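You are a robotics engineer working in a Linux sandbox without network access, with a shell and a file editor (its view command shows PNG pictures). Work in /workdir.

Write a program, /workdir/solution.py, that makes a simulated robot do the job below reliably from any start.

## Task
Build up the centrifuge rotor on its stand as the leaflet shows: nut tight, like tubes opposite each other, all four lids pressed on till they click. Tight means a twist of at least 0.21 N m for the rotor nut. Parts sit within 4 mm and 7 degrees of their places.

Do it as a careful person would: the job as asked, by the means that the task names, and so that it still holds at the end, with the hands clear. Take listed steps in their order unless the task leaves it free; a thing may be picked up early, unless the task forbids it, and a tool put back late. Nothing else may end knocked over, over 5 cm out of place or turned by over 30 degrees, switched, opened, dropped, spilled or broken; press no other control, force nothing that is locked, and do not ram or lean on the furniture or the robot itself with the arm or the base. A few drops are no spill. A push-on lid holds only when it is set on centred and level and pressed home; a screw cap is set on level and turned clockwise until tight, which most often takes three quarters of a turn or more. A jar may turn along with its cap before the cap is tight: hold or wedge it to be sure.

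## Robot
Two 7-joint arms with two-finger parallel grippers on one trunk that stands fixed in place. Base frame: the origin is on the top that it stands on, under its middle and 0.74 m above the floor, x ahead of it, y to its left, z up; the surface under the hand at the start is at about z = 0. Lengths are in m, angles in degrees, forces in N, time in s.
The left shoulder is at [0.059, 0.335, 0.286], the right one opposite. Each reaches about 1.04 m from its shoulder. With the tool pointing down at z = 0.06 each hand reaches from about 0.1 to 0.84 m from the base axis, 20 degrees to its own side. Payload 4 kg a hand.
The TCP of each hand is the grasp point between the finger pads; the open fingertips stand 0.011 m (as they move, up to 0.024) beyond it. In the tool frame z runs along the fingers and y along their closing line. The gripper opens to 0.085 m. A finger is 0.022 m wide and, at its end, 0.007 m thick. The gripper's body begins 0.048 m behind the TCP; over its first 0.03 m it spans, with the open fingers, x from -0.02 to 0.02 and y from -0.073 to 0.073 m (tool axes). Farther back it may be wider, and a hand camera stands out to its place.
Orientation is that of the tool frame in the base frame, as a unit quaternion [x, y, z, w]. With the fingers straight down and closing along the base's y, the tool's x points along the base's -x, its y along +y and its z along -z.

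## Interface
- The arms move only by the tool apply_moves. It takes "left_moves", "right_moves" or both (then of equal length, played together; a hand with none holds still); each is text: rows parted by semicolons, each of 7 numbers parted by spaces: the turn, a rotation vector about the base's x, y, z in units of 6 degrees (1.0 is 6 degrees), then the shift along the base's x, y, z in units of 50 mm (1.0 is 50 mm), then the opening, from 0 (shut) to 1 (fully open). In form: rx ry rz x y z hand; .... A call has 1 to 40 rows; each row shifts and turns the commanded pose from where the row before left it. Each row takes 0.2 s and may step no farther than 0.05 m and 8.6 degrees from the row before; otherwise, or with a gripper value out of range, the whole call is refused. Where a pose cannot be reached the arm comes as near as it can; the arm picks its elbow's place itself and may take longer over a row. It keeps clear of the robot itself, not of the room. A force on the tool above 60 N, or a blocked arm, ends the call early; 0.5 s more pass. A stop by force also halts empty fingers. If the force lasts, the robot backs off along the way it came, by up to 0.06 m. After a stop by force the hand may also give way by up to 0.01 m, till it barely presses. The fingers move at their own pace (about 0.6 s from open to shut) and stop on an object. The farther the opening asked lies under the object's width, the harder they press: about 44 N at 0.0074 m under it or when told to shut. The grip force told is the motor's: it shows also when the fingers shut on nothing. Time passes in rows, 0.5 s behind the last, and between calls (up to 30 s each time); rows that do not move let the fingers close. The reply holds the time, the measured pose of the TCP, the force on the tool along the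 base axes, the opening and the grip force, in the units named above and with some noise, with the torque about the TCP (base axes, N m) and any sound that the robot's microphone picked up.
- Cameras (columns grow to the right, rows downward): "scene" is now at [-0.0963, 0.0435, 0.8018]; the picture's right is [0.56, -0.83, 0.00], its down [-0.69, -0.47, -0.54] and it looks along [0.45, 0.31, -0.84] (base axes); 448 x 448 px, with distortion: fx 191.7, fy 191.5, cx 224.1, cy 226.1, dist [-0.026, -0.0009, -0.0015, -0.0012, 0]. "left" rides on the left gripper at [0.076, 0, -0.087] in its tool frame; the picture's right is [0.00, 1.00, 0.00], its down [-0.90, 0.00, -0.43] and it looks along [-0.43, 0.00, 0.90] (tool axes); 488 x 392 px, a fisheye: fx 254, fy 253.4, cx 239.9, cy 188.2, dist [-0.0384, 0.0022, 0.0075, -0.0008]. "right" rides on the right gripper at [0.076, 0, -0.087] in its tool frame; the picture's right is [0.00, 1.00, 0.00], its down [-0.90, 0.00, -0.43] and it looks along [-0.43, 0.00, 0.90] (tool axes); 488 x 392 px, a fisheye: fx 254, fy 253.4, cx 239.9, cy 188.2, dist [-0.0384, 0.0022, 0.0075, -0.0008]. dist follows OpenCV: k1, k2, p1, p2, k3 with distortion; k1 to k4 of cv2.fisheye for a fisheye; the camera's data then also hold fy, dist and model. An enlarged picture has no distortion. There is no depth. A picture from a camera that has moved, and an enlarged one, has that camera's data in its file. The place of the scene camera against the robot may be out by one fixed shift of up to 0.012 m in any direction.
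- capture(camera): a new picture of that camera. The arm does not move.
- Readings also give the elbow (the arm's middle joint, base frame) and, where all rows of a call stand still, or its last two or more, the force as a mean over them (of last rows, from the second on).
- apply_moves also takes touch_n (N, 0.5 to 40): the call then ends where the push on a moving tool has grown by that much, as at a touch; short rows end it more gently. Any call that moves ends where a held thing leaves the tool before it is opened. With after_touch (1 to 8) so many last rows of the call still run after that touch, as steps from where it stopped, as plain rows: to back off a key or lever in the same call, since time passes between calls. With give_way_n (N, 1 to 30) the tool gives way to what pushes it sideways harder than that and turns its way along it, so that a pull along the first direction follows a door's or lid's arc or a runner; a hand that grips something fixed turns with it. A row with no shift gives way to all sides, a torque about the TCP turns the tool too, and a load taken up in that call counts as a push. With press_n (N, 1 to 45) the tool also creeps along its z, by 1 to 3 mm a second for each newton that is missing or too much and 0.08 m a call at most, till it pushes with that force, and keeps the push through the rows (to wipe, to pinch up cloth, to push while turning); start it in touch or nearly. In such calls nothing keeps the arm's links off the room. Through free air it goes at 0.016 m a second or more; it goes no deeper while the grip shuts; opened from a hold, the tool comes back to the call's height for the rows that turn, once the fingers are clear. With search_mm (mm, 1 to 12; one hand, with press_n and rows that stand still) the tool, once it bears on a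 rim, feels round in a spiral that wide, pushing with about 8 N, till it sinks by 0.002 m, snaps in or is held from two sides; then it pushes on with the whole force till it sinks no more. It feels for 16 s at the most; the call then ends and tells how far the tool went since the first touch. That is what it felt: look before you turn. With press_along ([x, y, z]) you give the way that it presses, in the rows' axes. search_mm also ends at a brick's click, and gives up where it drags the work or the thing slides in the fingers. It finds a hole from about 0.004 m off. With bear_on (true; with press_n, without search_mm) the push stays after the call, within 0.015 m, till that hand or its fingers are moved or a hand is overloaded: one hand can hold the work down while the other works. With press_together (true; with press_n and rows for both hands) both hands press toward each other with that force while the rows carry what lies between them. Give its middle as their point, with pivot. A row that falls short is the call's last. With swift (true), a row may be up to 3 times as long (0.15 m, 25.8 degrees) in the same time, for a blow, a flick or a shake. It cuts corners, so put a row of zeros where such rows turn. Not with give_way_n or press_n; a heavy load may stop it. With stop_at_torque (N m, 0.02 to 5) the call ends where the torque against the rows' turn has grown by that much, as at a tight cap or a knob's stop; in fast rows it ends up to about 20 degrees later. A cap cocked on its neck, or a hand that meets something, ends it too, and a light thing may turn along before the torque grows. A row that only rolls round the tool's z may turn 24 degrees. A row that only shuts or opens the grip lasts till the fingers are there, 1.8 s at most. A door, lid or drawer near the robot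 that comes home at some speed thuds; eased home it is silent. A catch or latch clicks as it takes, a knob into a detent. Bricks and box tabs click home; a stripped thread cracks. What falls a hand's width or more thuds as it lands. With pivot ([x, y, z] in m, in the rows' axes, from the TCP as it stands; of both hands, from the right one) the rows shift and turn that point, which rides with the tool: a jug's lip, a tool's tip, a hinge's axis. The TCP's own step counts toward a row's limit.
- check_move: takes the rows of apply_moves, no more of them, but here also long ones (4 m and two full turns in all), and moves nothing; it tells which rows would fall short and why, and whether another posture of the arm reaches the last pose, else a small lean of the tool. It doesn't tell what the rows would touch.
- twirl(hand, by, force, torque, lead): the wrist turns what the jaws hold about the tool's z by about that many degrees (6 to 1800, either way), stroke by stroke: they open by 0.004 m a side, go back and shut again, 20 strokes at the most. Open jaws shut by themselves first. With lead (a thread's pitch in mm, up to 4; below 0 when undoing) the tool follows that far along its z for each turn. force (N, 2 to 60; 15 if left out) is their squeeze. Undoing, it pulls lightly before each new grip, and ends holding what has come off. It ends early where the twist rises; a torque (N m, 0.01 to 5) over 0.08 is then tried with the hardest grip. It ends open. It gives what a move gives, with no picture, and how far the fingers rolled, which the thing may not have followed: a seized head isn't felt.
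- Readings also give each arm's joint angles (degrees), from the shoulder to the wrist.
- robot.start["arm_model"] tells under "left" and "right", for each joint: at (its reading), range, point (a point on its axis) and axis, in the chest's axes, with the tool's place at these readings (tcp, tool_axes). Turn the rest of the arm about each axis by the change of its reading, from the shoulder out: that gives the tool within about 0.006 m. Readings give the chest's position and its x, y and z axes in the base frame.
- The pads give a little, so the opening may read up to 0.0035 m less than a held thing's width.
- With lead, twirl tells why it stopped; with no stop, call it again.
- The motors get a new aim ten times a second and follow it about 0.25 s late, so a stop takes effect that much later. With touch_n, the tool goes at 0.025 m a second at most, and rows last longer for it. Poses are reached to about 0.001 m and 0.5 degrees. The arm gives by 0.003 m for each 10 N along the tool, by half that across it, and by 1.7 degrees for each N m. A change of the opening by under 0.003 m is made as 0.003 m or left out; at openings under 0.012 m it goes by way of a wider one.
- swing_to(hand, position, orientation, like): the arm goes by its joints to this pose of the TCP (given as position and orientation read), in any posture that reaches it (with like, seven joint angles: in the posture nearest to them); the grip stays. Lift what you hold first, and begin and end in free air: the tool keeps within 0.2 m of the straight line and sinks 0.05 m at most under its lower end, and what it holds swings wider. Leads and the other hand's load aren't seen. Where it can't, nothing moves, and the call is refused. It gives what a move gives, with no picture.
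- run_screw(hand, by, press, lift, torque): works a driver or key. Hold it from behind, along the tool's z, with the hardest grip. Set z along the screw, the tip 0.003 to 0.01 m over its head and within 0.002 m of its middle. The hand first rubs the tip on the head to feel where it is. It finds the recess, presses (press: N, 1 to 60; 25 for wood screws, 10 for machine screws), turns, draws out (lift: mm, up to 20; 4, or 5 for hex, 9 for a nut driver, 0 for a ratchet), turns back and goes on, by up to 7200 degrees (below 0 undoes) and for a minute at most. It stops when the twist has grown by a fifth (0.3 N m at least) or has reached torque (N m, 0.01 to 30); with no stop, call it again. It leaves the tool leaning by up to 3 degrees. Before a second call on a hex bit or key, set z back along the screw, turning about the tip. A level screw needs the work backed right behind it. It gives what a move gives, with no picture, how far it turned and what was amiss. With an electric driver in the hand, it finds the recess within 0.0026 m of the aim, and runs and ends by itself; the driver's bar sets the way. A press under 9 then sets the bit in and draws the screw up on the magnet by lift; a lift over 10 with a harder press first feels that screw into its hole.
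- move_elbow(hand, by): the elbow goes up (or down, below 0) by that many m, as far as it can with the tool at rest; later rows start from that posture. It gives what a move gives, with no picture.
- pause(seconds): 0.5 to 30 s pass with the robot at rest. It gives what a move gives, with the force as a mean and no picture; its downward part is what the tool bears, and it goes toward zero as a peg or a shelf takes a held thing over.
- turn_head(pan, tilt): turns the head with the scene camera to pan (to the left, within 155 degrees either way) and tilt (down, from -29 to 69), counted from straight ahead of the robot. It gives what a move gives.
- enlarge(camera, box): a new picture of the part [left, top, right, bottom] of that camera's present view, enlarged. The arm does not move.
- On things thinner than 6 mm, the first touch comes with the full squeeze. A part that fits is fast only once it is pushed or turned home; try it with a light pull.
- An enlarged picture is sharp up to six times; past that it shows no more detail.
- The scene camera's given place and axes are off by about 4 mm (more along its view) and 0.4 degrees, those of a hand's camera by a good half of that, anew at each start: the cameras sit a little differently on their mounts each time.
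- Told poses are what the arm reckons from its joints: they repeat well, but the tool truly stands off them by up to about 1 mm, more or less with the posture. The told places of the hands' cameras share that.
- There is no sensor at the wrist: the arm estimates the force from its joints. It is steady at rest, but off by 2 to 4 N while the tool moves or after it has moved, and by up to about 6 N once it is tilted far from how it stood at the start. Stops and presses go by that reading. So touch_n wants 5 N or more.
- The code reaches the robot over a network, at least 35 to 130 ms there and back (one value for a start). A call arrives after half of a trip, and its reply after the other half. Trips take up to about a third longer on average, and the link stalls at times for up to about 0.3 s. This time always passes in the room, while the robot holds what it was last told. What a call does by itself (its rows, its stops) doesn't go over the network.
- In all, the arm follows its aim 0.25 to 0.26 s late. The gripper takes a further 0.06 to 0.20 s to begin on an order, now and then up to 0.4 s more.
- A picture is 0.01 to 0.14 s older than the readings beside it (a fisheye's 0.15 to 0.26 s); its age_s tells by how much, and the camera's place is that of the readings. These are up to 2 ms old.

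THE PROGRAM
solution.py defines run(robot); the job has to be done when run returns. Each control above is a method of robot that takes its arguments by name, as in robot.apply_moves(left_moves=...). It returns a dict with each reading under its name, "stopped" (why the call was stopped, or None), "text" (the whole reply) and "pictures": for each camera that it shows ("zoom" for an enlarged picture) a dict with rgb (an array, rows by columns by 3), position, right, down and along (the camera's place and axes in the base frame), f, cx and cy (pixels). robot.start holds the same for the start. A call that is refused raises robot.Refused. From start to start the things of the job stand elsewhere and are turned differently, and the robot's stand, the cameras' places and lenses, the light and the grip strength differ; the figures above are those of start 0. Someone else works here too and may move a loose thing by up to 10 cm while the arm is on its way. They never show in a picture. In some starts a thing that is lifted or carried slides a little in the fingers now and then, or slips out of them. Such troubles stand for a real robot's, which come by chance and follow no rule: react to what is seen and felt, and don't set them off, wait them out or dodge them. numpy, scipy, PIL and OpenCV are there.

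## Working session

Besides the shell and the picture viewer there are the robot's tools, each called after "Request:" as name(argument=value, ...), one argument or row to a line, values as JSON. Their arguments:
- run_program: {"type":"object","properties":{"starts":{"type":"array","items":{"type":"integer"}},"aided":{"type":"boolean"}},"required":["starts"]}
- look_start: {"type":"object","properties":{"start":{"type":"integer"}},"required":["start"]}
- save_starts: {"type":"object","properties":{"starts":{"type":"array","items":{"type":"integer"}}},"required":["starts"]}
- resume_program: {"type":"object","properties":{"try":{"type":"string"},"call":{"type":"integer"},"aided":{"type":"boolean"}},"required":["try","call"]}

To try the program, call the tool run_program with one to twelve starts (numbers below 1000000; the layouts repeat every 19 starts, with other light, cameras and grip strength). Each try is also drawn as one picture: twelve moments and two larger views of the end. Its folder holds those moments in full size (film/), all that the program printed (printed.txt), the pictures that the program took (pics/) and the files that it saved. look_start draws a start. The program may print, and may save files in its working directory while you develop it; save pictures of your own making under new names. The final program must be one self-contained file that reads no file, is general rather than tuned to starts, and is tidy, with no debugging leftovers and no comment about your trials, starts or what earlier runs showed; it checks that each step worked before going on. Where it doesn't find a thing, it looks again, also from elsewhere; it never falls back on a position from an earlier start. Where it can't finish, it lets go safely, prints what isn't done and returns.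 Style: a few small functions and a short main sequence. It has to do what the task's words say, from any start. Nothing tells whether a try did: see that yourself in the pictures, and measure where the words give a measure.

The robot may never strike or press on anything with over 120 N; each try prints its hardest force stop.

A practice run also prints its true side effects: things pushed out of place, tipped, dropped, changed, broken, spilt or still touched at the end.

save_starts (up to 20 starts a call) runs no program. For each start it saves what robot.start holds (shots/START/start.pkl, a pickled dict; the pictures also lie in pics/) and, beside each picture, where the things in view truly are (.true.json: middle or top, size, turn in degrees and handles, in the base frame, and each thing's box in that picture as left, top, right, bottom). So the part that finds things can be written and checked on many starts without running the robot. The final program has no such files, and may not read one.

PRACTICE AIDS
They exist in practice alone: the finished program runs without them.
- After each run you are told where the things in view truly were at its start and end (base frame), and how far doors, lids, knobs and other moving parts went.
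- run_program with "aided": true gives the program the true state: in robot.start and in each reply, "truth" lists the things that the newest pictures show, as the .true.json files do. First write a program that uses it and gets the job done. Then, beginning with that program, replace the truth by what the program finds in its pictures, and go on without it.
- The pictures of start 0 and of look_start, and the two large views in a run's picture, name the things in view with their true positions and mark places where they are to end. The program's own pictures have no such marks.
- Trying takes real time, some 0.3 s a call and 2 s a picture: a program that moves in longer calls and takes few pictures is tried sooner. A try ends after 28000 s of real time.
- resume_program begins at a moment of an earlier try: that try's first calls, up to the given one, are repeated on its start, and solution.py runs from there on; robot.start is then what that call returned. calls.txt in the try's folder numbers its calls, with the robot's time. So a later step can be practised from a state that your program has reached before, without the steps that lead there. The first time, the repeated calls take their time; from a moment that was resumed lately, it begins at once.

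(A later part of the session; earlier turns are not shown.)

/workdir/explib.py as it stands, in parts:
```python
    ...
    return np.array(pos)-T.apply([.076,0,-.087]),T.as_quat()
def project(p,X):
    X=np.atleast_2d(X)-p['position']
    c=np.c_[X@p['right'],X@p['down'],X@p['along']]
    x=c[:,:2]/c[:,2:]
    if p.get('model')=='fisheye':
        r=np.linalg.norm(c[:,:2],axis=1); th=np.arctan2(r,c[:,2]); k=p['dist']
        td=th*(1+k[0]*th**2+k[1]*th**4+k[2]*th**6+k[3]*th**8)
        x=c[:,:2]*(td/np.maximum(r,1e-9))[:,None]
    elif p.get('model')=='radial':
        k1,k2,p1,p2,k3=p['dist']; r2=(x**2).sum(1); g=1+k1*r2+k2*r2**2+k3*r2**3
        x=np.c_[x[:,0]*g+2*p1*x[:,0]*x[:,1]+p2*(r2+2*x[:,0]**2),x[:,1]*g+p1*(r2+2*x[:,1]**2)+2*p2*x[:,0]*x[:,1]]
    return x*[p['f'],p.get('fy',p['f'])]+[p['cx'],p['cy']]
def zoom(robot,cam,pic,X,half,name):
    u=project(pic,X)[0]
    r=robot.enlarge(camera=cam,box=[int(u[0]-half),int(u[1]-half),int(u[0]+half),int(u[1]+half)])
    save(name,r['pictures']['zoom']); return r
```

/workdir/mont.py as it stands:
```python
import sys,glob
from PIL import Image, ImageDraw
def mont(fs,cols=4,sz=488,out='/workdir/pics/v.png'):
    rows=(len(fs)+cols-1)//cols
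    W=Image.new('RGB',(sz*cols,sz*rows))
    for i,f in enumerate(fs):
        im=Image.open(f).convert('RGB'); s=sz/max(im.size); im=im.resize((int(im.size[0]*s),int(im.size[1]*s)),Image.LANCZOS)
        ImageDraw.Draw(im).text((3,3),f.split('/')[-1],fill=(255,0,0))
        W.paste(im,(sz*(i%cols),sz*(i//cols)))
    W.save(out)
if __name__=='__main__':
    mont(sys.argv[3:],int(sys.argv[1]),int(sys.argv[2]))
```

```bash
cd /workdir; cut -c1-420 runs/005_start0/printed.txt | sed -n '1p;19,32p'; ls runs/005_start0/pics | wc -l; python3 mont.py 4 488 runs/005_start0/{yoke1,yoke1z,yoke2,yoke3,ad1,ad2,lid,far,bucket,tube,yoke2_w,tube_w}.png
```

```text
0.6911599636077881 dict_keys(['stopped', 'text', 't', 'left_position', 'left_orientation', 'left_wrist_force', 'left_torque', 'left_width', 'left_grasp_force', 'left_joint angles', 'left_elbow', 'right_position', 'right_orientation', 'right_wrist_force', 'right_torque', 'right_width', 'right_grasp_force', 'right_joint angles', 'right_elbow', "left joints allow a turn about the tool's z of", 'chest position', 'chest a
chest position: [0.0002, 0.0001, 0.2858]
chest axes: [[1.0, 0.0, 0.0], [0.0, 1.0, 0.0], [0.0, 0.0, 1.0]]
head pan, tilt: [34.3, 57.1]
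travel t=11.8 p=[0.7828, 0.2633, 0.1353] F=[0.6, 0.5, 0.2] T=[-0.1, 0.21, 0.0] w=0.0851 g=0.1 j=[1.9, 49.5, -9.0, 68.5, 15.2, 38.3, -15.9] err [-0.3  0.3  0.5] 0.4 ["left joints allow a turn about the tool's z of: [220.0, -200.0]"] 
[('rotor stand', [0.587, 0.311, 0.056]), ('rotor yoke', [0.838, 0.263, 0.017]), ('rotor bucket', [0.416, 0.378, 0.04]), ('wide tube adapter', [0.562, 0.469, 0.044]), ('wide harvest tube', [0.429, 0.217, 0.063]), ('rotor bucket', [0.476, 0.496, 0.04]), ('narrow tube adapter', [0.99, 0.448, 0.044]), ('narrow harvest tube', [0.429, 0.273, 0.063]), ('rotor bucket', [0.226, 0.517, 0.04]), ('wide tube adapter', [0.748, 0.4
STOP stopped in row 18 (left hand): the force on the tool passed its limit at 69 N (the readings are from after the stop); the commanded pose is now the measured one
travel t=16.5 p=[0.6583, 0.2684, 0.0856] F=[-1.2, -0.1, 0.2] T=[-0.16, -0.02, 0.03] w=0.0851 g=0.0 j=[29.6, 59.3, 22.0, 129.6, -11.4, -69.7, -18.6] err [-0.3  5.4 35.2] 3.4 ["left joints allow a turn about the tool's z of: [0.0, -290.0]", 'stops so far: 1, the hardest at 69 N', 'stopped in row 18 (left hand): the force on the tool passed its limit at 69 N (the readings are from after the stop); the commanded pose is 
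travel t=21.7 p=[0.7234, 0.36, 0.0808] F=[-0.5, -0.2, 10.8] T=[0.53, -0.02, 0.05] w=0.0851 g=0.5 j=[-19.8, 58.3, 7.5, 95.2, 78.2, -58.9, -31.5] err [ 3.  -1.7  9.8] 1.8 ["left joints allow a turn about the tool's z of: [210.0, -140.0]", 'stops so far: 1, the hardest at 69 N'] 
travel t=25.8 p=[0.672, 0.5551, 0.1702] F=[-0.7, 0.2, -0.7] T=[-0.12, 0.06, 0.08] w=0.0851 g=0.1 j=[6.4, 44.2, 48.1, 85.9, 128.2, -45.1, -142.9] err [-1.3  1.6 -8.4] 1.4 ["left joints allow a turn about the tool's z of: [350.0, -40.0]", 'stops so far: 1, the hardest at 69 N'] 
travel t=28.2 p=[0.7078, 0.4247, 0.1793] F=[0.7, 0.4, -0.3] T=[-0.2, 0.1, 0.04] w=0.0851 g=0.1 j=[23.5, 45.9, 53.3, 84.1, 133.2, -45.4, -159.9] err [-0.5  0.2  0.7] 0.2 ["left joints allow a turn about the tool's z of: [360.0, -20.0]", 'stops so far: 1, the hardest at 69 N'] 
travel t=33.2 p=[0.4724, 0.5063, 0.2509] F=[0.6, -0.4, -0.7] T=[-0.07, 0.18, 0.06] w=0.0851 g=0.0 j=[-88.4, 26.0, -78.4, 144.9, 144.9, 37.5, -132.9] err [ 27.6   7.9 161.9] 3.7 ['left hand out of reach, approached as far as the arm can: row 14 (row 14: joint 4 at its end (1 is at the shoulder); short by 0.007 m and 1.0 degrees)', "left joints allow a turn about the tool's z of: [340.0, -80.0]", 'stops so far: 1, the 
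travel t=37.4 p=[0.7741, 0.4769, 0.1921] F=[-0.8, 0.4, -0.1] T=[-0.25, 0.12, 0.02] w=0.0851 g=0.0 j=[-36.7, 48.9, -45.6, 83.2, 70.3, 30.9, -50.1] err [ 0.7 -0.8 -1.1] 0.4 ["left joints allow a turn about the tool's z of: [230.0, -230.0]", 'stops so far: 1, the hardest at 69 N'] 
[('rotor stand', [0.587, 0.311, 0.056]), ('rotor yoke', [0.838, 0.263, 0.017]), ('rotor bucket', [0.416, 0.378, 0.04]), ('wide tube adapter', [0.562, 0.469, 0.044]), ('wide harvest tube', [0.429, 0.217, 0.063]), ('rotor bucket', [0.476, 0.496, 0.04]), ('narrow tube adapter', [0.99, 0.448, 0.044]), ('narrow harvest tube', [0.429, 0.273, 0.063]), ('rotor bucket', [0.226, 0.517, 0.04]), ('wide tube adapter', [0.751, 0.4
travel t=43.9 p=[0.201, 0.3786, 0.3004] F=[-0.5, -1.3, 0.2] T=[-0.02, 0.11, 0.19] w=0.0851 g=0.1 j=[-129.7, 97.0, -127.1, 130.5, 19.3, 73.2, 44.3] err [ 31.5  26.  229. ] 3.5 ["left hand out of reach, approached as far as the arm can: row 25 (row 25: the arm would meet the robot's body; short by 0.003 m and 0.0 degrees)", "left joints allow a turn about the tool's z of: [180.0, -330.0]", 'stops so far: 1, the hardest
46
```

View /workdir/pics/v.png

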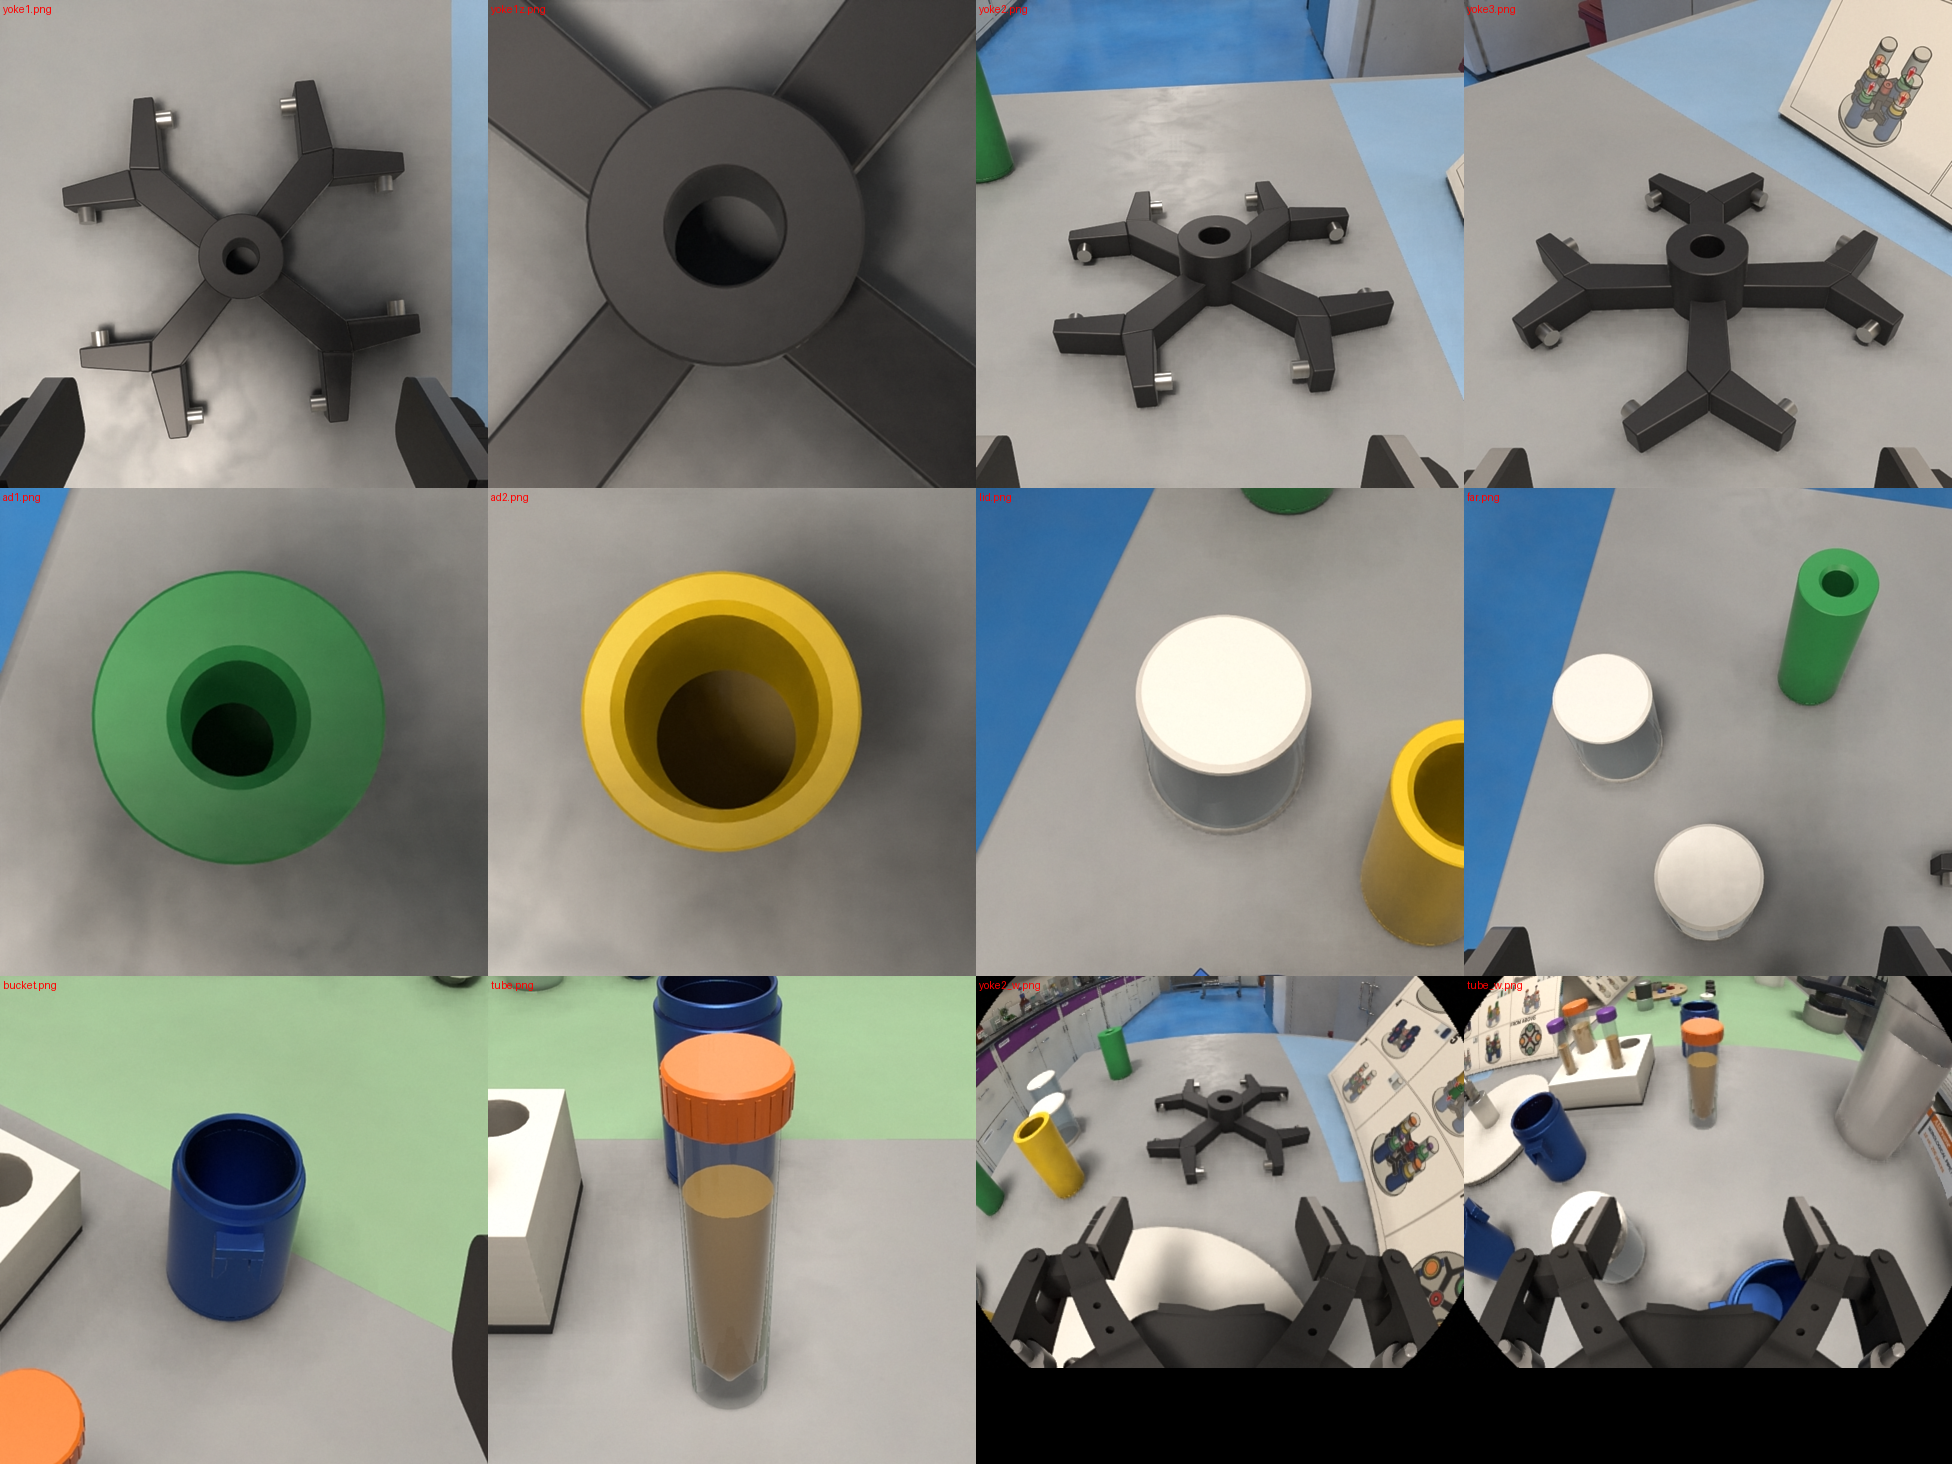

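```bash
cd /workdir; cat > meas.py <<'E'
import pickle,numpy as np,cv2
from explib import project
def L(f): return pickle.load(open(f,'rb'))
def ray(p,u):
    d=p['along']+p['right']*(u[0]-p['cx'])/p['f']+p['down']*(u[1]-p['cy'])/p['f']; return d/np.linalg.norm(d)
def atz(p,u,z):
    d=ray(p,u); return p['position']+d*(z-p['position'][2])/d[2]
def tri(obs):
    A=np.zeros((3,3));b=np.zeros(3)
    for p,u in obs:
        d=ray(p,u);M=np.eye(3)-np.outer(d,d);A+=M;b+=M@p['position']
    return np.linalg.solve(A,b)
def circ(c,r,n=180):
    a=np.linspace(0,2*np.pi,n); return np.array(c)+r*np.c_[np.cos(a),np.sin(a),0*a]
def draw(p,curves,s=2,gamma=1):
    im=cv2.resize((255*(p['rgb'][...,::-1]/255)**gamma).astype(np.uint8),None,fx=s,fy=s,interpolation=cv2.INTER_CUBIC)
    for c in curves:
        for u in (project(p,c)+.5)*s-.5: cv2.circle(im,(int(round(u[0])),int(round(u[1]))),0,(0,0,255),-1)
    return im
E
python3 - <<'E'
from meas import *
d='runs/005_start0/'
y1,y1z,y2,y3=[L(d+n+'.pkl') for n in('yoke1','yoke1z','yoke2','yoke3')]
print({k:v for k,v in y1.items() if k!='rgb'})
print('hub',tri([(y1,(241,256)),(y2,(1214.5-976,235)),(y3,(1707-1464,246))]))
h=atz(y1z,(725-488,226),.034);print(h,'hub r',np.linalg.norm(atz(y1z,(587-488,226),.034)-h),'bore',np.linalg.norm(atz(y1z,(663-488,226),.034)-h))
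# fork outer corner
for obs in ([(y1,(63,189)),(y2,(1069-976,237))],[(y1,(419,314)),(y2,(1390-976,290))],[(y1,(305,80)),(y2,(1263-976,181))]):
    print(tri(obs)-[h[0],h[1],0])
print('pin ends',tri([(y1,(87,222)),(y2,(1084-976,255))])-[h[0],h[1],0],tri([(y1,(387,189)),(y2,(1336-976,234))])-[h[0],h[1],0])
for n,z,uc,us in(('ad1',.088,(238.5,717.5-488),[93,166,181]),('ad2',.088,(721.5-488,712-488),[582-488,610-488,624-488])):
    p=L(d+n+'.pkl');c=atz(p,uc,z);print(n,c,[np.linalg.norm(atz(p,(u,uc[1]),z)-c).round(5) for u in us])
d='runs/003_start0/'
p=L(d+'d_buckettop.pkl');c=atz(p,(735.5-488,232),.08);print('bucket',c,[np.linalg.norm(atz(p,(u-488,232),.08)-c).round(5) for u in (597,606,611,619,646)])
ims=[draw(L(d+n+'.pkl'),[],2,g) for n,g in(('d_bucket',.5),('b_stand',1))]+[draw(L('runs/005_start0/'+n+'.pkl'),[],2,g) for n,g in(('bucket',.5),('yoke1',.7))]
cv2.imwrite('pics/v.png',np.vstack([np.hstack(ims[:2]),np.hstack(ims[2:])]))
E
```

```text
{'position': array([0.815 , 0.2634, 0.2459]), 'right': array([-5.4e-03, -1.0e+00, -8.0e-04]), 'down': array([-1.    ,  0.0054,  0.0094]), 'along': array([-9.4e-03,  9.0e-04, -1.0e+00]), 'f': 457.4, 'cx': 243.6, 'cy': 314.5, 'age_s': 0.215}
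hub [0.83935021 0.26416515 0.03974642]
[0.84012886 0.26427451 0.034     ] hub r 0.019587779472725966 bore 0.008799993425939217
[0.03436679 0.08731676 0.02264648]
[-0.0278067  -0.08842778  0.0255355 ]
[ 0.08178397 -0.03211527  0.03214213]
pin ends [0.01879847 0.07624127 0.01990409] [ 0.03393951 -0.07353958  0.02075958]
ad1 [0.71532226 0.56954344 0.088     ] [np.float64(0.02102), np.float64(0.01049), np.float64(0.00832)]
ad2 [0.75147316 0.44165015 0.088     ] [np.float64(0.02109), np.float64(0.01686), np.float64(0.01474)]
bucket [0.26885017 0.17497667 0.08      ] [np.float64(0.02581), np.float64(0.02413), np.float64(0.0232), np.float64(0.02171), np.float64(0.01668)]
```

View /workdir/pics/v.png

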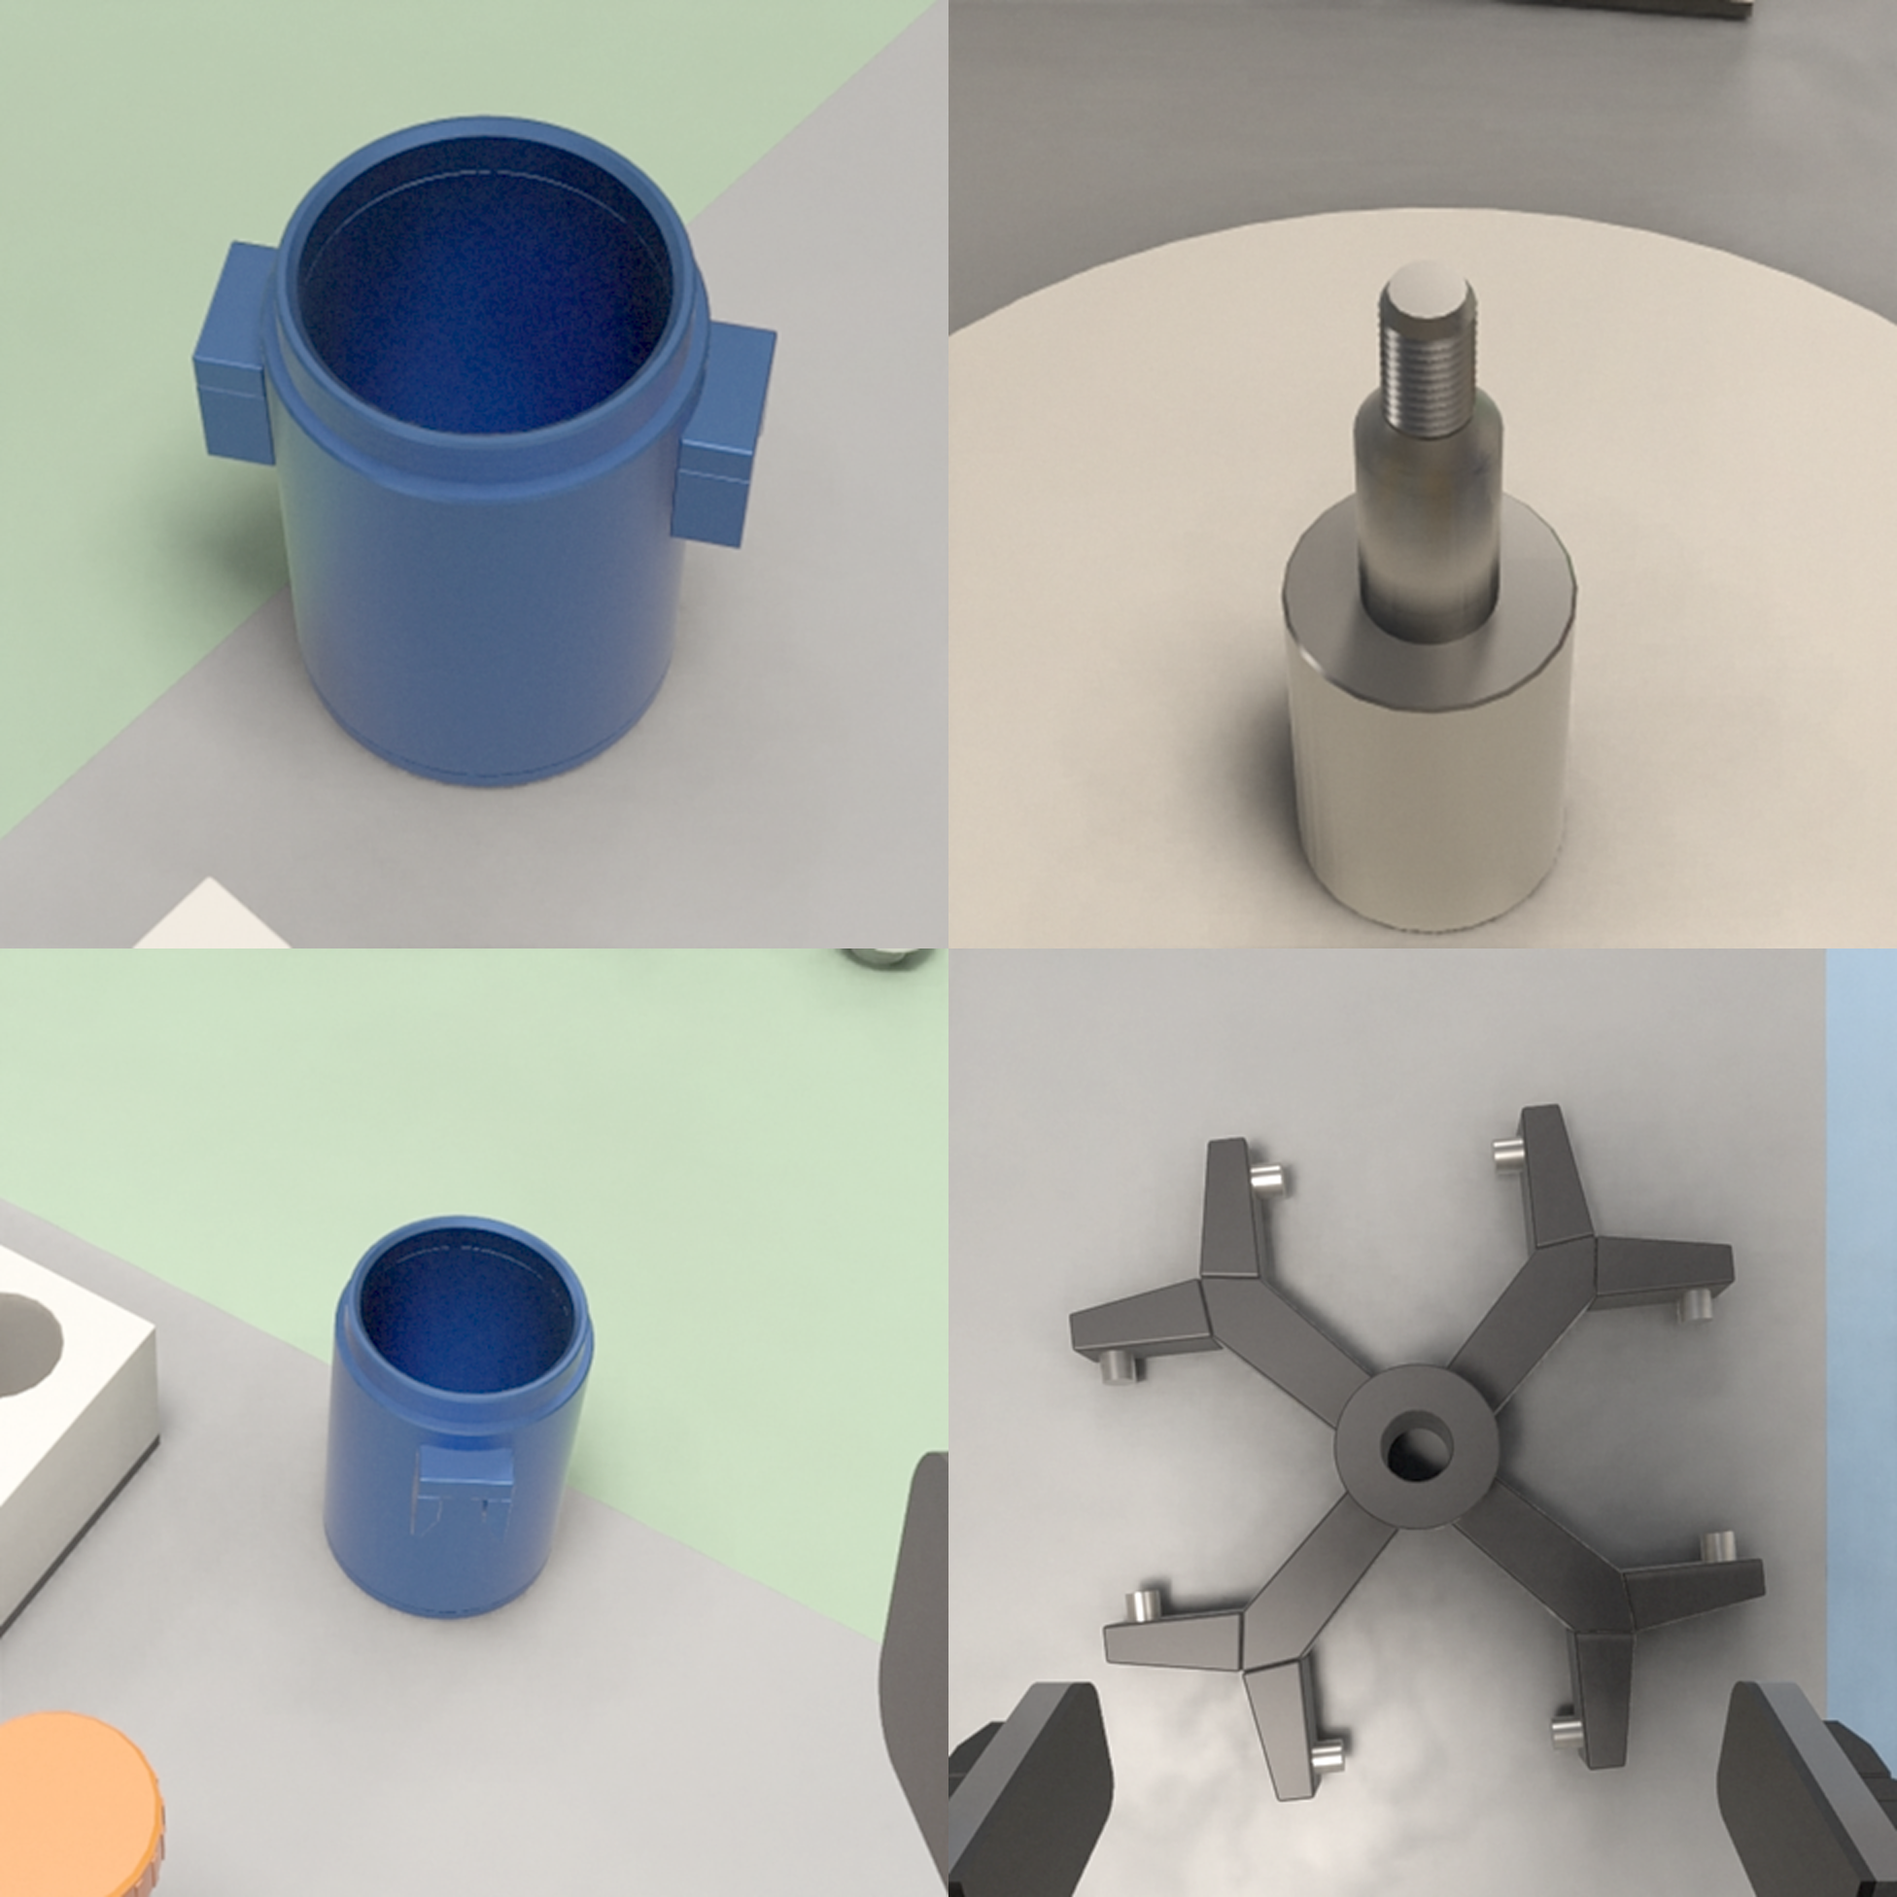

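```bash
mkdir -p /workdir/src; cd /workdir; cat > src/a_kin.py <<'E'
import cv2
import numpy as np
from scipy.optimize import least_squares
from scipy.spatial.transform import Rotation

UP = np.array([0.0, 0.0, 1.0])

# ---------------------------------------------------------------- geometry


def unit(v):
    return v / np.maximum(np.linalg.norm(v, axis=-1, keepdims=True), 1e-12)


def wrap(angle, period=360):
    return (angle + period / 2) % period - period / 2


def heading(yaw):
    a = np.radians(yaw)
    return np.stack([np.cos(a), np.sin(a), 0 * a], -1)


def bearing(v):
    return np.degrees(np.arctan2(v[..., 1], v[..., 0]))


def flat(v):
    return np.linalg.norm(np.asarray(v)[..., :2], axis=-1)


def turn(axis, angle):
    """Rotation matrices about "y" or "z" by any array of angles in degrees."""
    a = np.radians(angle)
    c, s, o, i = np.cos(a), np.sin(a), 0 * a, 0 * a + 1
    m = [c, -s, o, s, c, o, o, o, i] if axis == "z" else [c, o, s, o, i, o, -s, o, c]
    return np.stack(m, -1).reshape(np.shape(a) + (3, 3))


def tool_axes(yaw, pitch):
    """Jaws level, camera on the side of yaw, fingers leaning that way by pitch."""
    return turn("z", yaw) @ turn("y", -pitch) @ np.diag([1.0, -1.0, -1.0])


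def pose(position, axes=np.eye(3)):
    position, axes = np.asarray(position, float), np.asarray(axes, float)
    m = np.zeros(np.broadcast_shapes(position.shape[:-1], axes.shape[:-2]) + (4, 4))
    m[..., :3, :3], m[..., :3, 3], m[..., 3, 3] = axes, position, 1
    return m


def nudge(v):
    """The pose made of a shift and a rotation vector."""
    return pose(v[:3], Rotation.from_rotvec(v[3:]).as_matrix())


def shifted(frame, by):
    return pose(frame[..., :3, 3] + by, frame[..., :3, :3])


def place(frame, points):
    return points @ np.swapaxes(frame[..., :3, :3], -1, -2) + frame[..., None, :3, 3]


def rotation_between(a, b):
    return Rotation.from_matrix(b[:3, :3] @ a[:3, :3].T).as_rotvec(degrees=True)


def lean(frame):
    return np.degrees(np.arccos(np.clip(abs(frame[..., 2, 2]), 0, 1)))


# ---------------------------------------------------------------- the arm

UPPER_ARM, FOREARM, WRIST_TO_TCP = 0.4208, 0.3143, 0.3095
SHOULDER = {"left": np.array([0.06, 0.33, 0.2858]), "right": np.array([0.06, -0.33, 0.2858])}
JOINT_SIGN = {"left": np.array([-1, 1, 1, 1, 1, 1, 1]), "right": np.array([1, 1, -1, 1, -1, 1, -1])}
JOINT_LOW = np.array([-170, -120, -170, 16, -165, -112, -168])
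JOINT_HIGH = np.array([170, 120, 170, 141, 165, 112, 168])


def forward(side, joints):
    """Tool pose, elbow and wrist at these joint angles."""
    q = np.moveaxis(joints * JOINT_SIGN[side], -1, 0)
    upper = turn("z", q[0]) @ turn("y", q[1]) @ turn("z", q[2])
    fore = upper @ turn("y", q[3])
    axes = fore @ turn("z", q[4]) @ turn("y", q[5]) @ turn("z", q[6] + 180)
    elbow = SHOULDER[side] + UPPER_ARM * upper[..., 2]
    wrist = elbow + FOREARM * fore[..., 2]
    return pose(wrist + WRIST_TO_TCP * axes[..., 2], axes), elbow, wrist


def euler_zyz(m, sign=1):
    a = np.arctan2(sign * m[..., 1, 2], sign * m[..., 0, 2])
    b = sign * np.arccos(np.clip(m[..., 2, 2], -1, 1))
    c = np.arctan2(sign * m[..., 2, 1], -sign * m[..., 2, 0])
    return np.degrees([a, b, c])


def inverse(side, tool, swivel, flip):
    """Joint angles with the elbow swivelled from its highest place and the wrist bent either way."""
    reach = tool[..., :3, 3] - WRIST_TO_TCP * tool[..., :3, 2] - SHOULDER[side]
    d = np.linalg.norm(reach, axis=-1, keepdims=True)
    bend = np.arccos(np.clip((d**2 - UPPER_ARM**2 - FOREARM**2) / (2 * UPPER_ARM * FOREARM), -0.999, 0.999))
    rise = np.arctan2(FOREARM * np.sin(bend), UPPER_ARM + FOREARM * np.cos(bend))
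    ahead = reach / d
    across = unit(np.cross(UP, ahead))
    out = np.cos(np.radians(swivel)) * np.cross(ahead, across) + np.sin(np.radians(swivel)) * across
    z = np.cos(rise) * ahead + np.sin(rise) * out
    x = np.sin(rise) * ahead - np.cos(rise) * out
    upper = np.stack([x, np.cross(z, x), z], -1)
    elbow = np.degrees(bend[..., 0])
    wrist = np.swapaxes(upper @ turn("y", elbow), -1, -2) @ tool[..., :3, :3] @ turn("z", 180.0)
    return np.stack([*euler_zyz(upper), elbow, *euler_zyz(wrist, flip)], -1) * JOINT_SIGN[side]


def postures(side, paths):
    """For each path of tool poses, the easiest joint angles along it and their cost (inf: none)."""
    options, costs = [], []
    for swivel in (0, -15, 15, -30, 30, -45, 45):
        for flip in (1, -1):
            q = inverse(side, paths, swivel, flip)
            room = np.minimum(q - JOINT_LOW, JOINT_HIGH - q)
            cost = (np.clip(1 - room / 20, 0, 1) ** 2).sum(-1) + (q[..., 4] / 120) ** 2
            cost += 2 * np.clip(1 - abs(q[..., 5]) / 25, 0, 1) + 0.3 * (q[..., 6] / 180) ** 2
            cost = np.where(room.min(-1) < 0, np.inf, cost).max(-1) + (swivel / 45) ** 2
            travel = abs(np.diff(q, axis=-2)).max((-1, -2), initial=0)
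            options.append(q)
            costs.append(np.where(travel > 60, np.inf, cost))
    best = np.argmin(costs, 0)
    index = np.arange(len(paths))
    return np.array(options)[best, index], np.array(costs)[best, index]

E
cat > dev_hand.py <<'E'
import pickle,time
def save(n,p):
    pickle.dump(p,open(n+'.pkl','wb'))
LOG=open('log.txt','w')
class Hand:
    def __init__(s,robot,side):
        s.robot,s.side,s.r=robot,side,robot.start; s.opening=.085
    def get(s,k): return s.r[s.side+'_'+k]
    @property
    def tool(s): return pose(s.get('position'),Rotation.from_quat(s.get('orientation')).as_matrix())
    def call(s,name,**kw):
        t=time.time(); s.r=getattr(s.robot,name)(**kw); s.dt=time.time()-t; return s.r
    def log(s,tag,goal=None):
        e='' if goal is None else f' err {np.round((s.tool-goal)[:3,3]*1000,1)} {np.round(rotation_between(goal,s.tool),2)}'
        snd=[l for l in s.r['text'].split('\n') if not l.startswith(('t:','left','right','chest','head'))]
        print(f"{tag} t={s.r['t']} dt={s.dt:.1f} p={s.get('position')} F={s.get('wrist_force')} T={s.get('torque')} w={s.get('width')} g={s.get('grasp_force')}{e}",snd or '',file=LOG,flush=True)
    def line(s,goal,step=.04,opening=None,still=0,tag='line',**kw):
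        if opening is not None: s.opening=opening
        d=goal[:3,3]-s.tool[:3,3]; w=rotation_between(s.tool,goal)
        n=int(max(np.linalg.norm(d)/step,np.linalg.norm(w)/8))+1
        row=lambda v:' '.join(f'{x:.5f}' for x in [*v,min(1,s.opening/.085)])
        s.call('apply_moves',**{s.side+'_moves':';'.join([row([*w/n/6,*d/n/.05])]*n+[row([0]*6)]*still)},**kw); s.log(tag,goal)
    def rel(s,d,**kw): s.line(shifted(s.tool,np.array(d)),**kw)
    def grip(s,w,n=1,tag='grip',**kw):
        s.opening=w
        s.call('apply_moves',**{s.side+'_moves':';'.join([f'0 0 0 0 0 0 {min(1,w/.085):.4f}']*n)},**kw); s.log(tag)
    def swing(s,goal,then=None):
        q,c=postures(s.side,np.array([[goal,goal if then is None else then]]))
        s.call('swing_to',hand=s.side,position=list(goal[:3,3]),orientation=list(Rotation.from_matrix(goal[:3,:3]).as_quat()),like=list(q[0,0]))
        s.log(f'swing c={c[0]:.1f} dq={np.round(np.array(s.get("joint angles"))-q[0,0])}',goal)
    def shot(s,name,X=None,size=.04):
        if X is None or not hasattr(s,'mount'):
            s.call('capture',camera=s.side); pic=s.r['pictures'][s.side]; pic['tool']=s.tool; save(name+'_w',pic)
            s.pic=pic; s.mount=np.linalg.inv(s.tool)@pose(pic['position'],np.c_[pic['right'],pic['down'],pic['along']])
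        if X is not None:
            c=s.tool@s.mount; p=dict(s.pic,position=c[:3,3],right=c[:3,0],down=c[:3,1],along=c[:3,2])
            u=project(p,X)[0]; h=max(40,254*size/np.linalg.norm(X-c[:3,3]))
            s.call('enlarge',camera=s.side,box=[int(max(0,u[0]-h)),int(max(0,u[1]-h)),int(min(488,u[0]+h)),int(min(392,u[1]+h))])
            pic=s.r['pictures']['zoom']; pic['tool']=s.tool; pic['truth']=s.r.get('truth'); save(name,pic)
    def truth(s,name,near=None):
        s.call('capture',camera='scene')
        ts=[t for t in s.r['truth'] if name in t['name']]
        if near is not None: ts.sort(key=lambda t:flat(np.subtract(t['centre'],near)))
        print('   truth',{k:ts[0][k] for k in('name','centre','yaw','tilt','foot_top_z')},file=LOG,flush=True)
        return ts[0]
E
python3 - <<'E'
import re
s=open('/workdir/explib.py').read()
open('/workdir/dev_hand.py','a').write(s[s.index('def project'):s.index('def zoom')])
E
cat src/a_kin.py dev_hand.py > solution.py; cat >> solution.py <<'E'
def run(robot):
    o=Hand(robot,'right'); o.swing(pose([.35,-.4,.45],tool_axes(90.,0.)))
    a=Hand(robot,'left')
    print(np.round(forward('left',np.array(a.get('joint angles')))[0]-a.tool,4),np.round(forward('right',np.array(o.get('joint angles')))[0]-o.tool,4),file=LOG)
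    X=np.array([.562,.469,.088])
    k=0
    for h,offs in((.05,(0,)),(.2,(0,.09))):
      for off in offs:
        for yaw in (-105.,15.,135.)[::(-1)**(k//3)]:
            g=pose(X+[0,0,h]-off*heading(yaw),tool_axes(yaw,0.))
            if k==0: a.swing(shifted(g,[0,0,.1])); a.line(g)
            else: a.swing(g)
            a.shot(f'cal{k}',X,.03); a.log('shot',g); k+=1
    a.call('pause',seconds=1); a.log('pause',g)
    a.line(g); a.line(g); a.line(g,still=3)
    for d in ([0,0,-.1],[.001,0,0],[0,.001,0],[.0005,0,0],[-.0005,0,0],[.05,0,0]):
        g=shifted(g,np.array(d)); a.line(g); a.call('pause',seconds=.5); a.log('pause',g)
    for n,X,size in(('stand',[.587,.311,.085],.045),('bucket',[.416,.378,.07],.045),('bucket2',[.476,.496,.07],.045),('nut',[.337,.562,.018],.03),('lid',[.581,.548,.05],.045),('green',[.713,.568,.08],.035),('wide',[.429,.217,.11],.03),('narrow',[.429,.273,.11],.03)):
        X=np.array(X)
        for j,(off,h) in enumerate(((.076,.1),(-.03,.09))):
            yaw=bearing(X-SHOULDER['left'])+(70 if n!='green' else 0)*(1 if j else 1)+(110 if n=='green' and j else 0)
            g=pose(X*[1,1,0]+[0,0,max(.17,X[2]+h)]-off*heading(yaw),tool_axes(yaw,0.))
            try: a.swing(g)
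            except robot.Refused as e: print(n,j,e); continue
            a.shot(f'{n}{j}',X,size)
            if n=='stand': a.shot(f'plate{j}',X*[1,1,0],.13)
E
```

```text
(no output)
```

Request:
run_program(
  starts=[0],
  aided=true,
)

```text
start 0: the program crashed; ended at 22 s after 4 calls; force stops 0; side effects: none; picture: runs/006_start0/film.png
truly, at the start (base frame, m): rotor stand middle [0.587, 0.311, 0.056], turned -178.0 degrees; rotor yoke middle [0.838, 0.263, 0.017], turned -175.0 degrees; rotor bucket middle [0.416, 0.378, 0.04], turned 17.0 degrees; wide tube adapter middle [0.562, 0.469, 0.044], turned -102.0 degrees; wide harvest tube middle [0.429, 0.217, 0.063], turned 180.0 degrees; rotor bucket middle [0.476, 0.496, 0.04], turned 157.0 degrees; narrow tube adapter middle [0.99, 0.448, 0.044], turned 66.0 degrees; narrow harvest tube middle [0.429, 0.273, 0.063], turned 180.0 degrees; rotor bucket middle [0.226, 0.517, 0.04], turned 97.0 degrees; wide tube adapter middle [0.748, 0.439, 0.044], turned -115.0 degrees; wide harvest tube middle [0.266, 0.324, 0.058], turned -169.0 degrees; rotor bucket middle [0.272, 0.175, 0.04], turned -150.0 degrees; narrow tube adapter middle [0.713, 0.568, 0.044], turned -13.0 degrees; narrow harvest tube middle [0.365, 0.273, 0.063], turned 180.0 degrees; rotor nut middle [0.337, 0.562, 0.009], turned -123.0 degrees; bucket lid middle [0.581, 0.548, 0.03], turned 4.0 degrees
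truly, at the end (base frame, m): rotor stand middle [0.587, 0.311, 0.056], turned -178.0 degrees; rotor yoke middle [0.838, 0.263, 0.017], turned -175.0 degrees; rotor bucket middle [0.416, 0.378, 0.04], turned 17.0 degrees; wide tube adapter middle [0.562, 0.469, 0.044], turned -102.0 degrees; wide harvest tube middle [0.429, 0.217, 0.063], turned 180.0 degrees; rotor bucket middle [0.476, 0.496, 0.04], turned 157.0 degrees; narrow tube adapter middle [0.99, 0.448, 0.044], turned 66.0 degrees; narrow harvest tube middle [0.429, 0.273, 0.063], turned 180.0 degrees; rotor bucket middle [0.226, 0.517, 0.04], turned 97.0 degrees; wide tube adapter middle [0.748, 0.439, 0.044], turned -115.0 degrees; wide harvest tube middle [0.266, 0.324, 0.058], turned -169.0 degrees; rotor bucket middle [0.272, 0.175, 0.04], turned -150.0 degrees; narrow tube adapter middle [0.713, 0.568, 0.044], turned -13.0 degrees; narrow harvest tube middle [0.365, 0.273, 0.063], turned 180.0 degrees; rotor nut middle [0.337, 0.562, 0.009], turned -123.0 degrees; bucket lid middle [0.581, 0.548, 0.03], turned 4.0 degrees
Traceback (most recent call last):
  File "solution.py", line 203, in run
    a.shot(f'cal{k}',X,.03); a.log('shot',g); k+=1
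    ~~~~~~^^^^^^^^^^^^^^^^^
  File "solution.py", line 166, in shot
    s.call('capture',camera=s.side); pic=s.r['pictures'][s.side]; pic['tool']=s.tool; save(name+'_w',pic)
                                                                              ^^^^^^
  File "solution.py", line 143, in tool
    def tool(s): return pose(s.get('position'),Rotation.from_quat(s.get('orientation')).as_matrix())
                             ~~~~~^^^^^^^^^^^^
  File "solution.py", line 141, in get
    def get(s,k): return s.r[s.side+'_'+k]
                         ~~~^^^^^^^^^^^^^^
KeyError: 'left_position'
```

```bash
cd /workdir; cut -c1-260 runs/006_start0/log.txt | sed -E 's/ F=.* g=[0-9.]+//' | head -62
```

```text
swing c=0.4 dq=[ 9. -2. 14. -2. -2. -1.  6.] t=7.2 dt=3.8 p=[0.3496, -0.4001, 0.4499] err [-0.4 -0.1 -0.1] [ 0.16 -0.    0.16] 
[[ 0.     -0.0016  0.0011 -0.0065]
 [-0.0016 -0.     -0.0002 -0.0021]
 [-0.0011 -0.0002  0.      0.0034]
 [ 0.      0.      0.      0.    ]] [[ 0.0015  0.      0.0005  0.0101]
 [ 0.     -0.0015 -0.0014 -0.0151]
 [-0.0014  0.0005 -0.     -0.001 ]
 [ 0.      0.      0.      0.    ]]
swing c=0.1 dq=[-1. -0. -2.  0.  1. -0. -1.] t=20.7 dt=7.1 p=[0.5618, 0.4691, 0.2383] err [-0.2  0.1  0.3] [ 0.16 -0.02  0.21] 
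line t=21.9 dt=0.8 p=[0.5626, 0.469, 0.1382] err [0.6 0.  0.2] [-0.25 -0.05 -0.27] 
```

```bash
cd /workdir; python3 - <<'E'
import re
s=open('src/a_kin.py').read()
s=s.replace("""    return np.stack([*euler_zyz(upper), elbow, *euler_zyz(wrist, flip)], -1) * JOINT_SIGN[side]""","""    shoulder = euler_zyz(upper, np.where(upper[..., 2, 0] < 0, 1, -1))
    return np.stack([*shoulder, elbow, *euler_zyz(wrist, flip)], -1) * JOINT_SIGN[side]""")
open('src/a_kin.py','w').write(s)
s=open('dev_hand.py').read()
s=s.replace("t=time.time(); s.r=getattr(s.robot,name)(**kw);","t=time.time(); s.r={**s.r,**getattr(s.robot,name)(**kw)};")
open('dev_hand.py','w').write(s)
s=open('solution.py').read()
open('solution.py','w').write(open('src/a_kin.py').read()+open('dev_hand.py').read()+s[s.index('def run('):])
E
```

```text
(no output)
```

Request:
run_program(
  starts=[0],
  aided=true,
)

```text
start 0: the program ran to its end; ended at 123 s after 71 calls; force stops 0; side effects: none; picture: runs/007_start0/film.png
truly, at the start (base frame, m): rotor stand middle [0.587, 0.311, 0.056], turned -178.0 degrees; rotor yoke middle [0.838, 0.263, 0.017], turned -175.0 degrees; rotor bucket middle [0.416, 0.378, 0.04], turned 17.0 degrees; wide tube adapter middle [0.562, 0.469, 0.044], turned -102.0 degrees; wide harvest tube middle [0.429, 0.217, 0.063], turned 180.0 degrees; rotor bucket middle [0.476, 0.496, 0.04], turned 157.0 degrees; narrow tube adapter middle [0.99, 0.448, 0.044], turned 66.0 degrees; narrow harvest tube middle [0.429, 0.273, 0.063], turned 180.0 degrees; rotor bucket middle [0.226, 0.517, 0.04], turned 97.0 degrees; wide tube adapter middle [0.748, 0.439, 0.044], turned -115.0 degrees; wide harvest tube middle [0.266, 0.324, 0.058], turned -169.0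 degrees; rotor bucket middle [0.272, 0.175, 0.04], turned -150.0 degrees; narrow tube adapter middle [0.713, 0.568, 0.044], turned -13.0 degrees; narrow harvest tube middle [0.365, 0.273, 0.063], turned 180.0 degrees; rotor nut middle [0.337, 0.562, 0.009], turned -123.0 degrees; bucket lid middle [0.581, 0.548, 0.03], turned 4.0 degrees
truly, at the end (base frame, m): rotor stand middle [0.587, 0.311, 0.056], turned -178.0 degrees; rotor yoke middle [0.838, 0.263, 0.017], turned -175.0 degrees; rotor bucket middle [0.416, 0.378, 0.04], turned 17.0 degrees; wide tube adapter middle [0.562, 0.469, 0.044], turned -102.0 degrees; wide harvest tube middle [0.429, 0.217, 0.063], turned 180.0 degrees; rotor bucket middle [0.476, 0.496, 0.04], turned 157.0 degrees; narrow tube adapter middle [0.99, 0.448, 0.044], turned 66.0 degrees; narrow harvest tube middle [0.429, 0.273, 0.063], turned 180.0 degrees; rotor bucket middle [0.226, 0.517, 0.04], turned 97.0 degrees; wide tube adapter middle [0.748, 0.439, 0.044], turned -115.0 degrees; wide harvest tube middle [0.266, 0.324, 0.058], turned -169.0 degrees; rotor bucket middle [0.272, 0.175, 0.04], turned -150.0 degrees; narrow tube adapter middle [0.713, 0.568, 0.044], turned -13.0 degrees; narrow harvest tube middle [0.365, 0.273, 0.063], turned 180.0 degrees; rotor nut middle [0.337, 0.562, 0.009], turned -123.0 degrees; bucket lid middle [0.581, 0.548, 0.03], turned 4.0 degrees
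```

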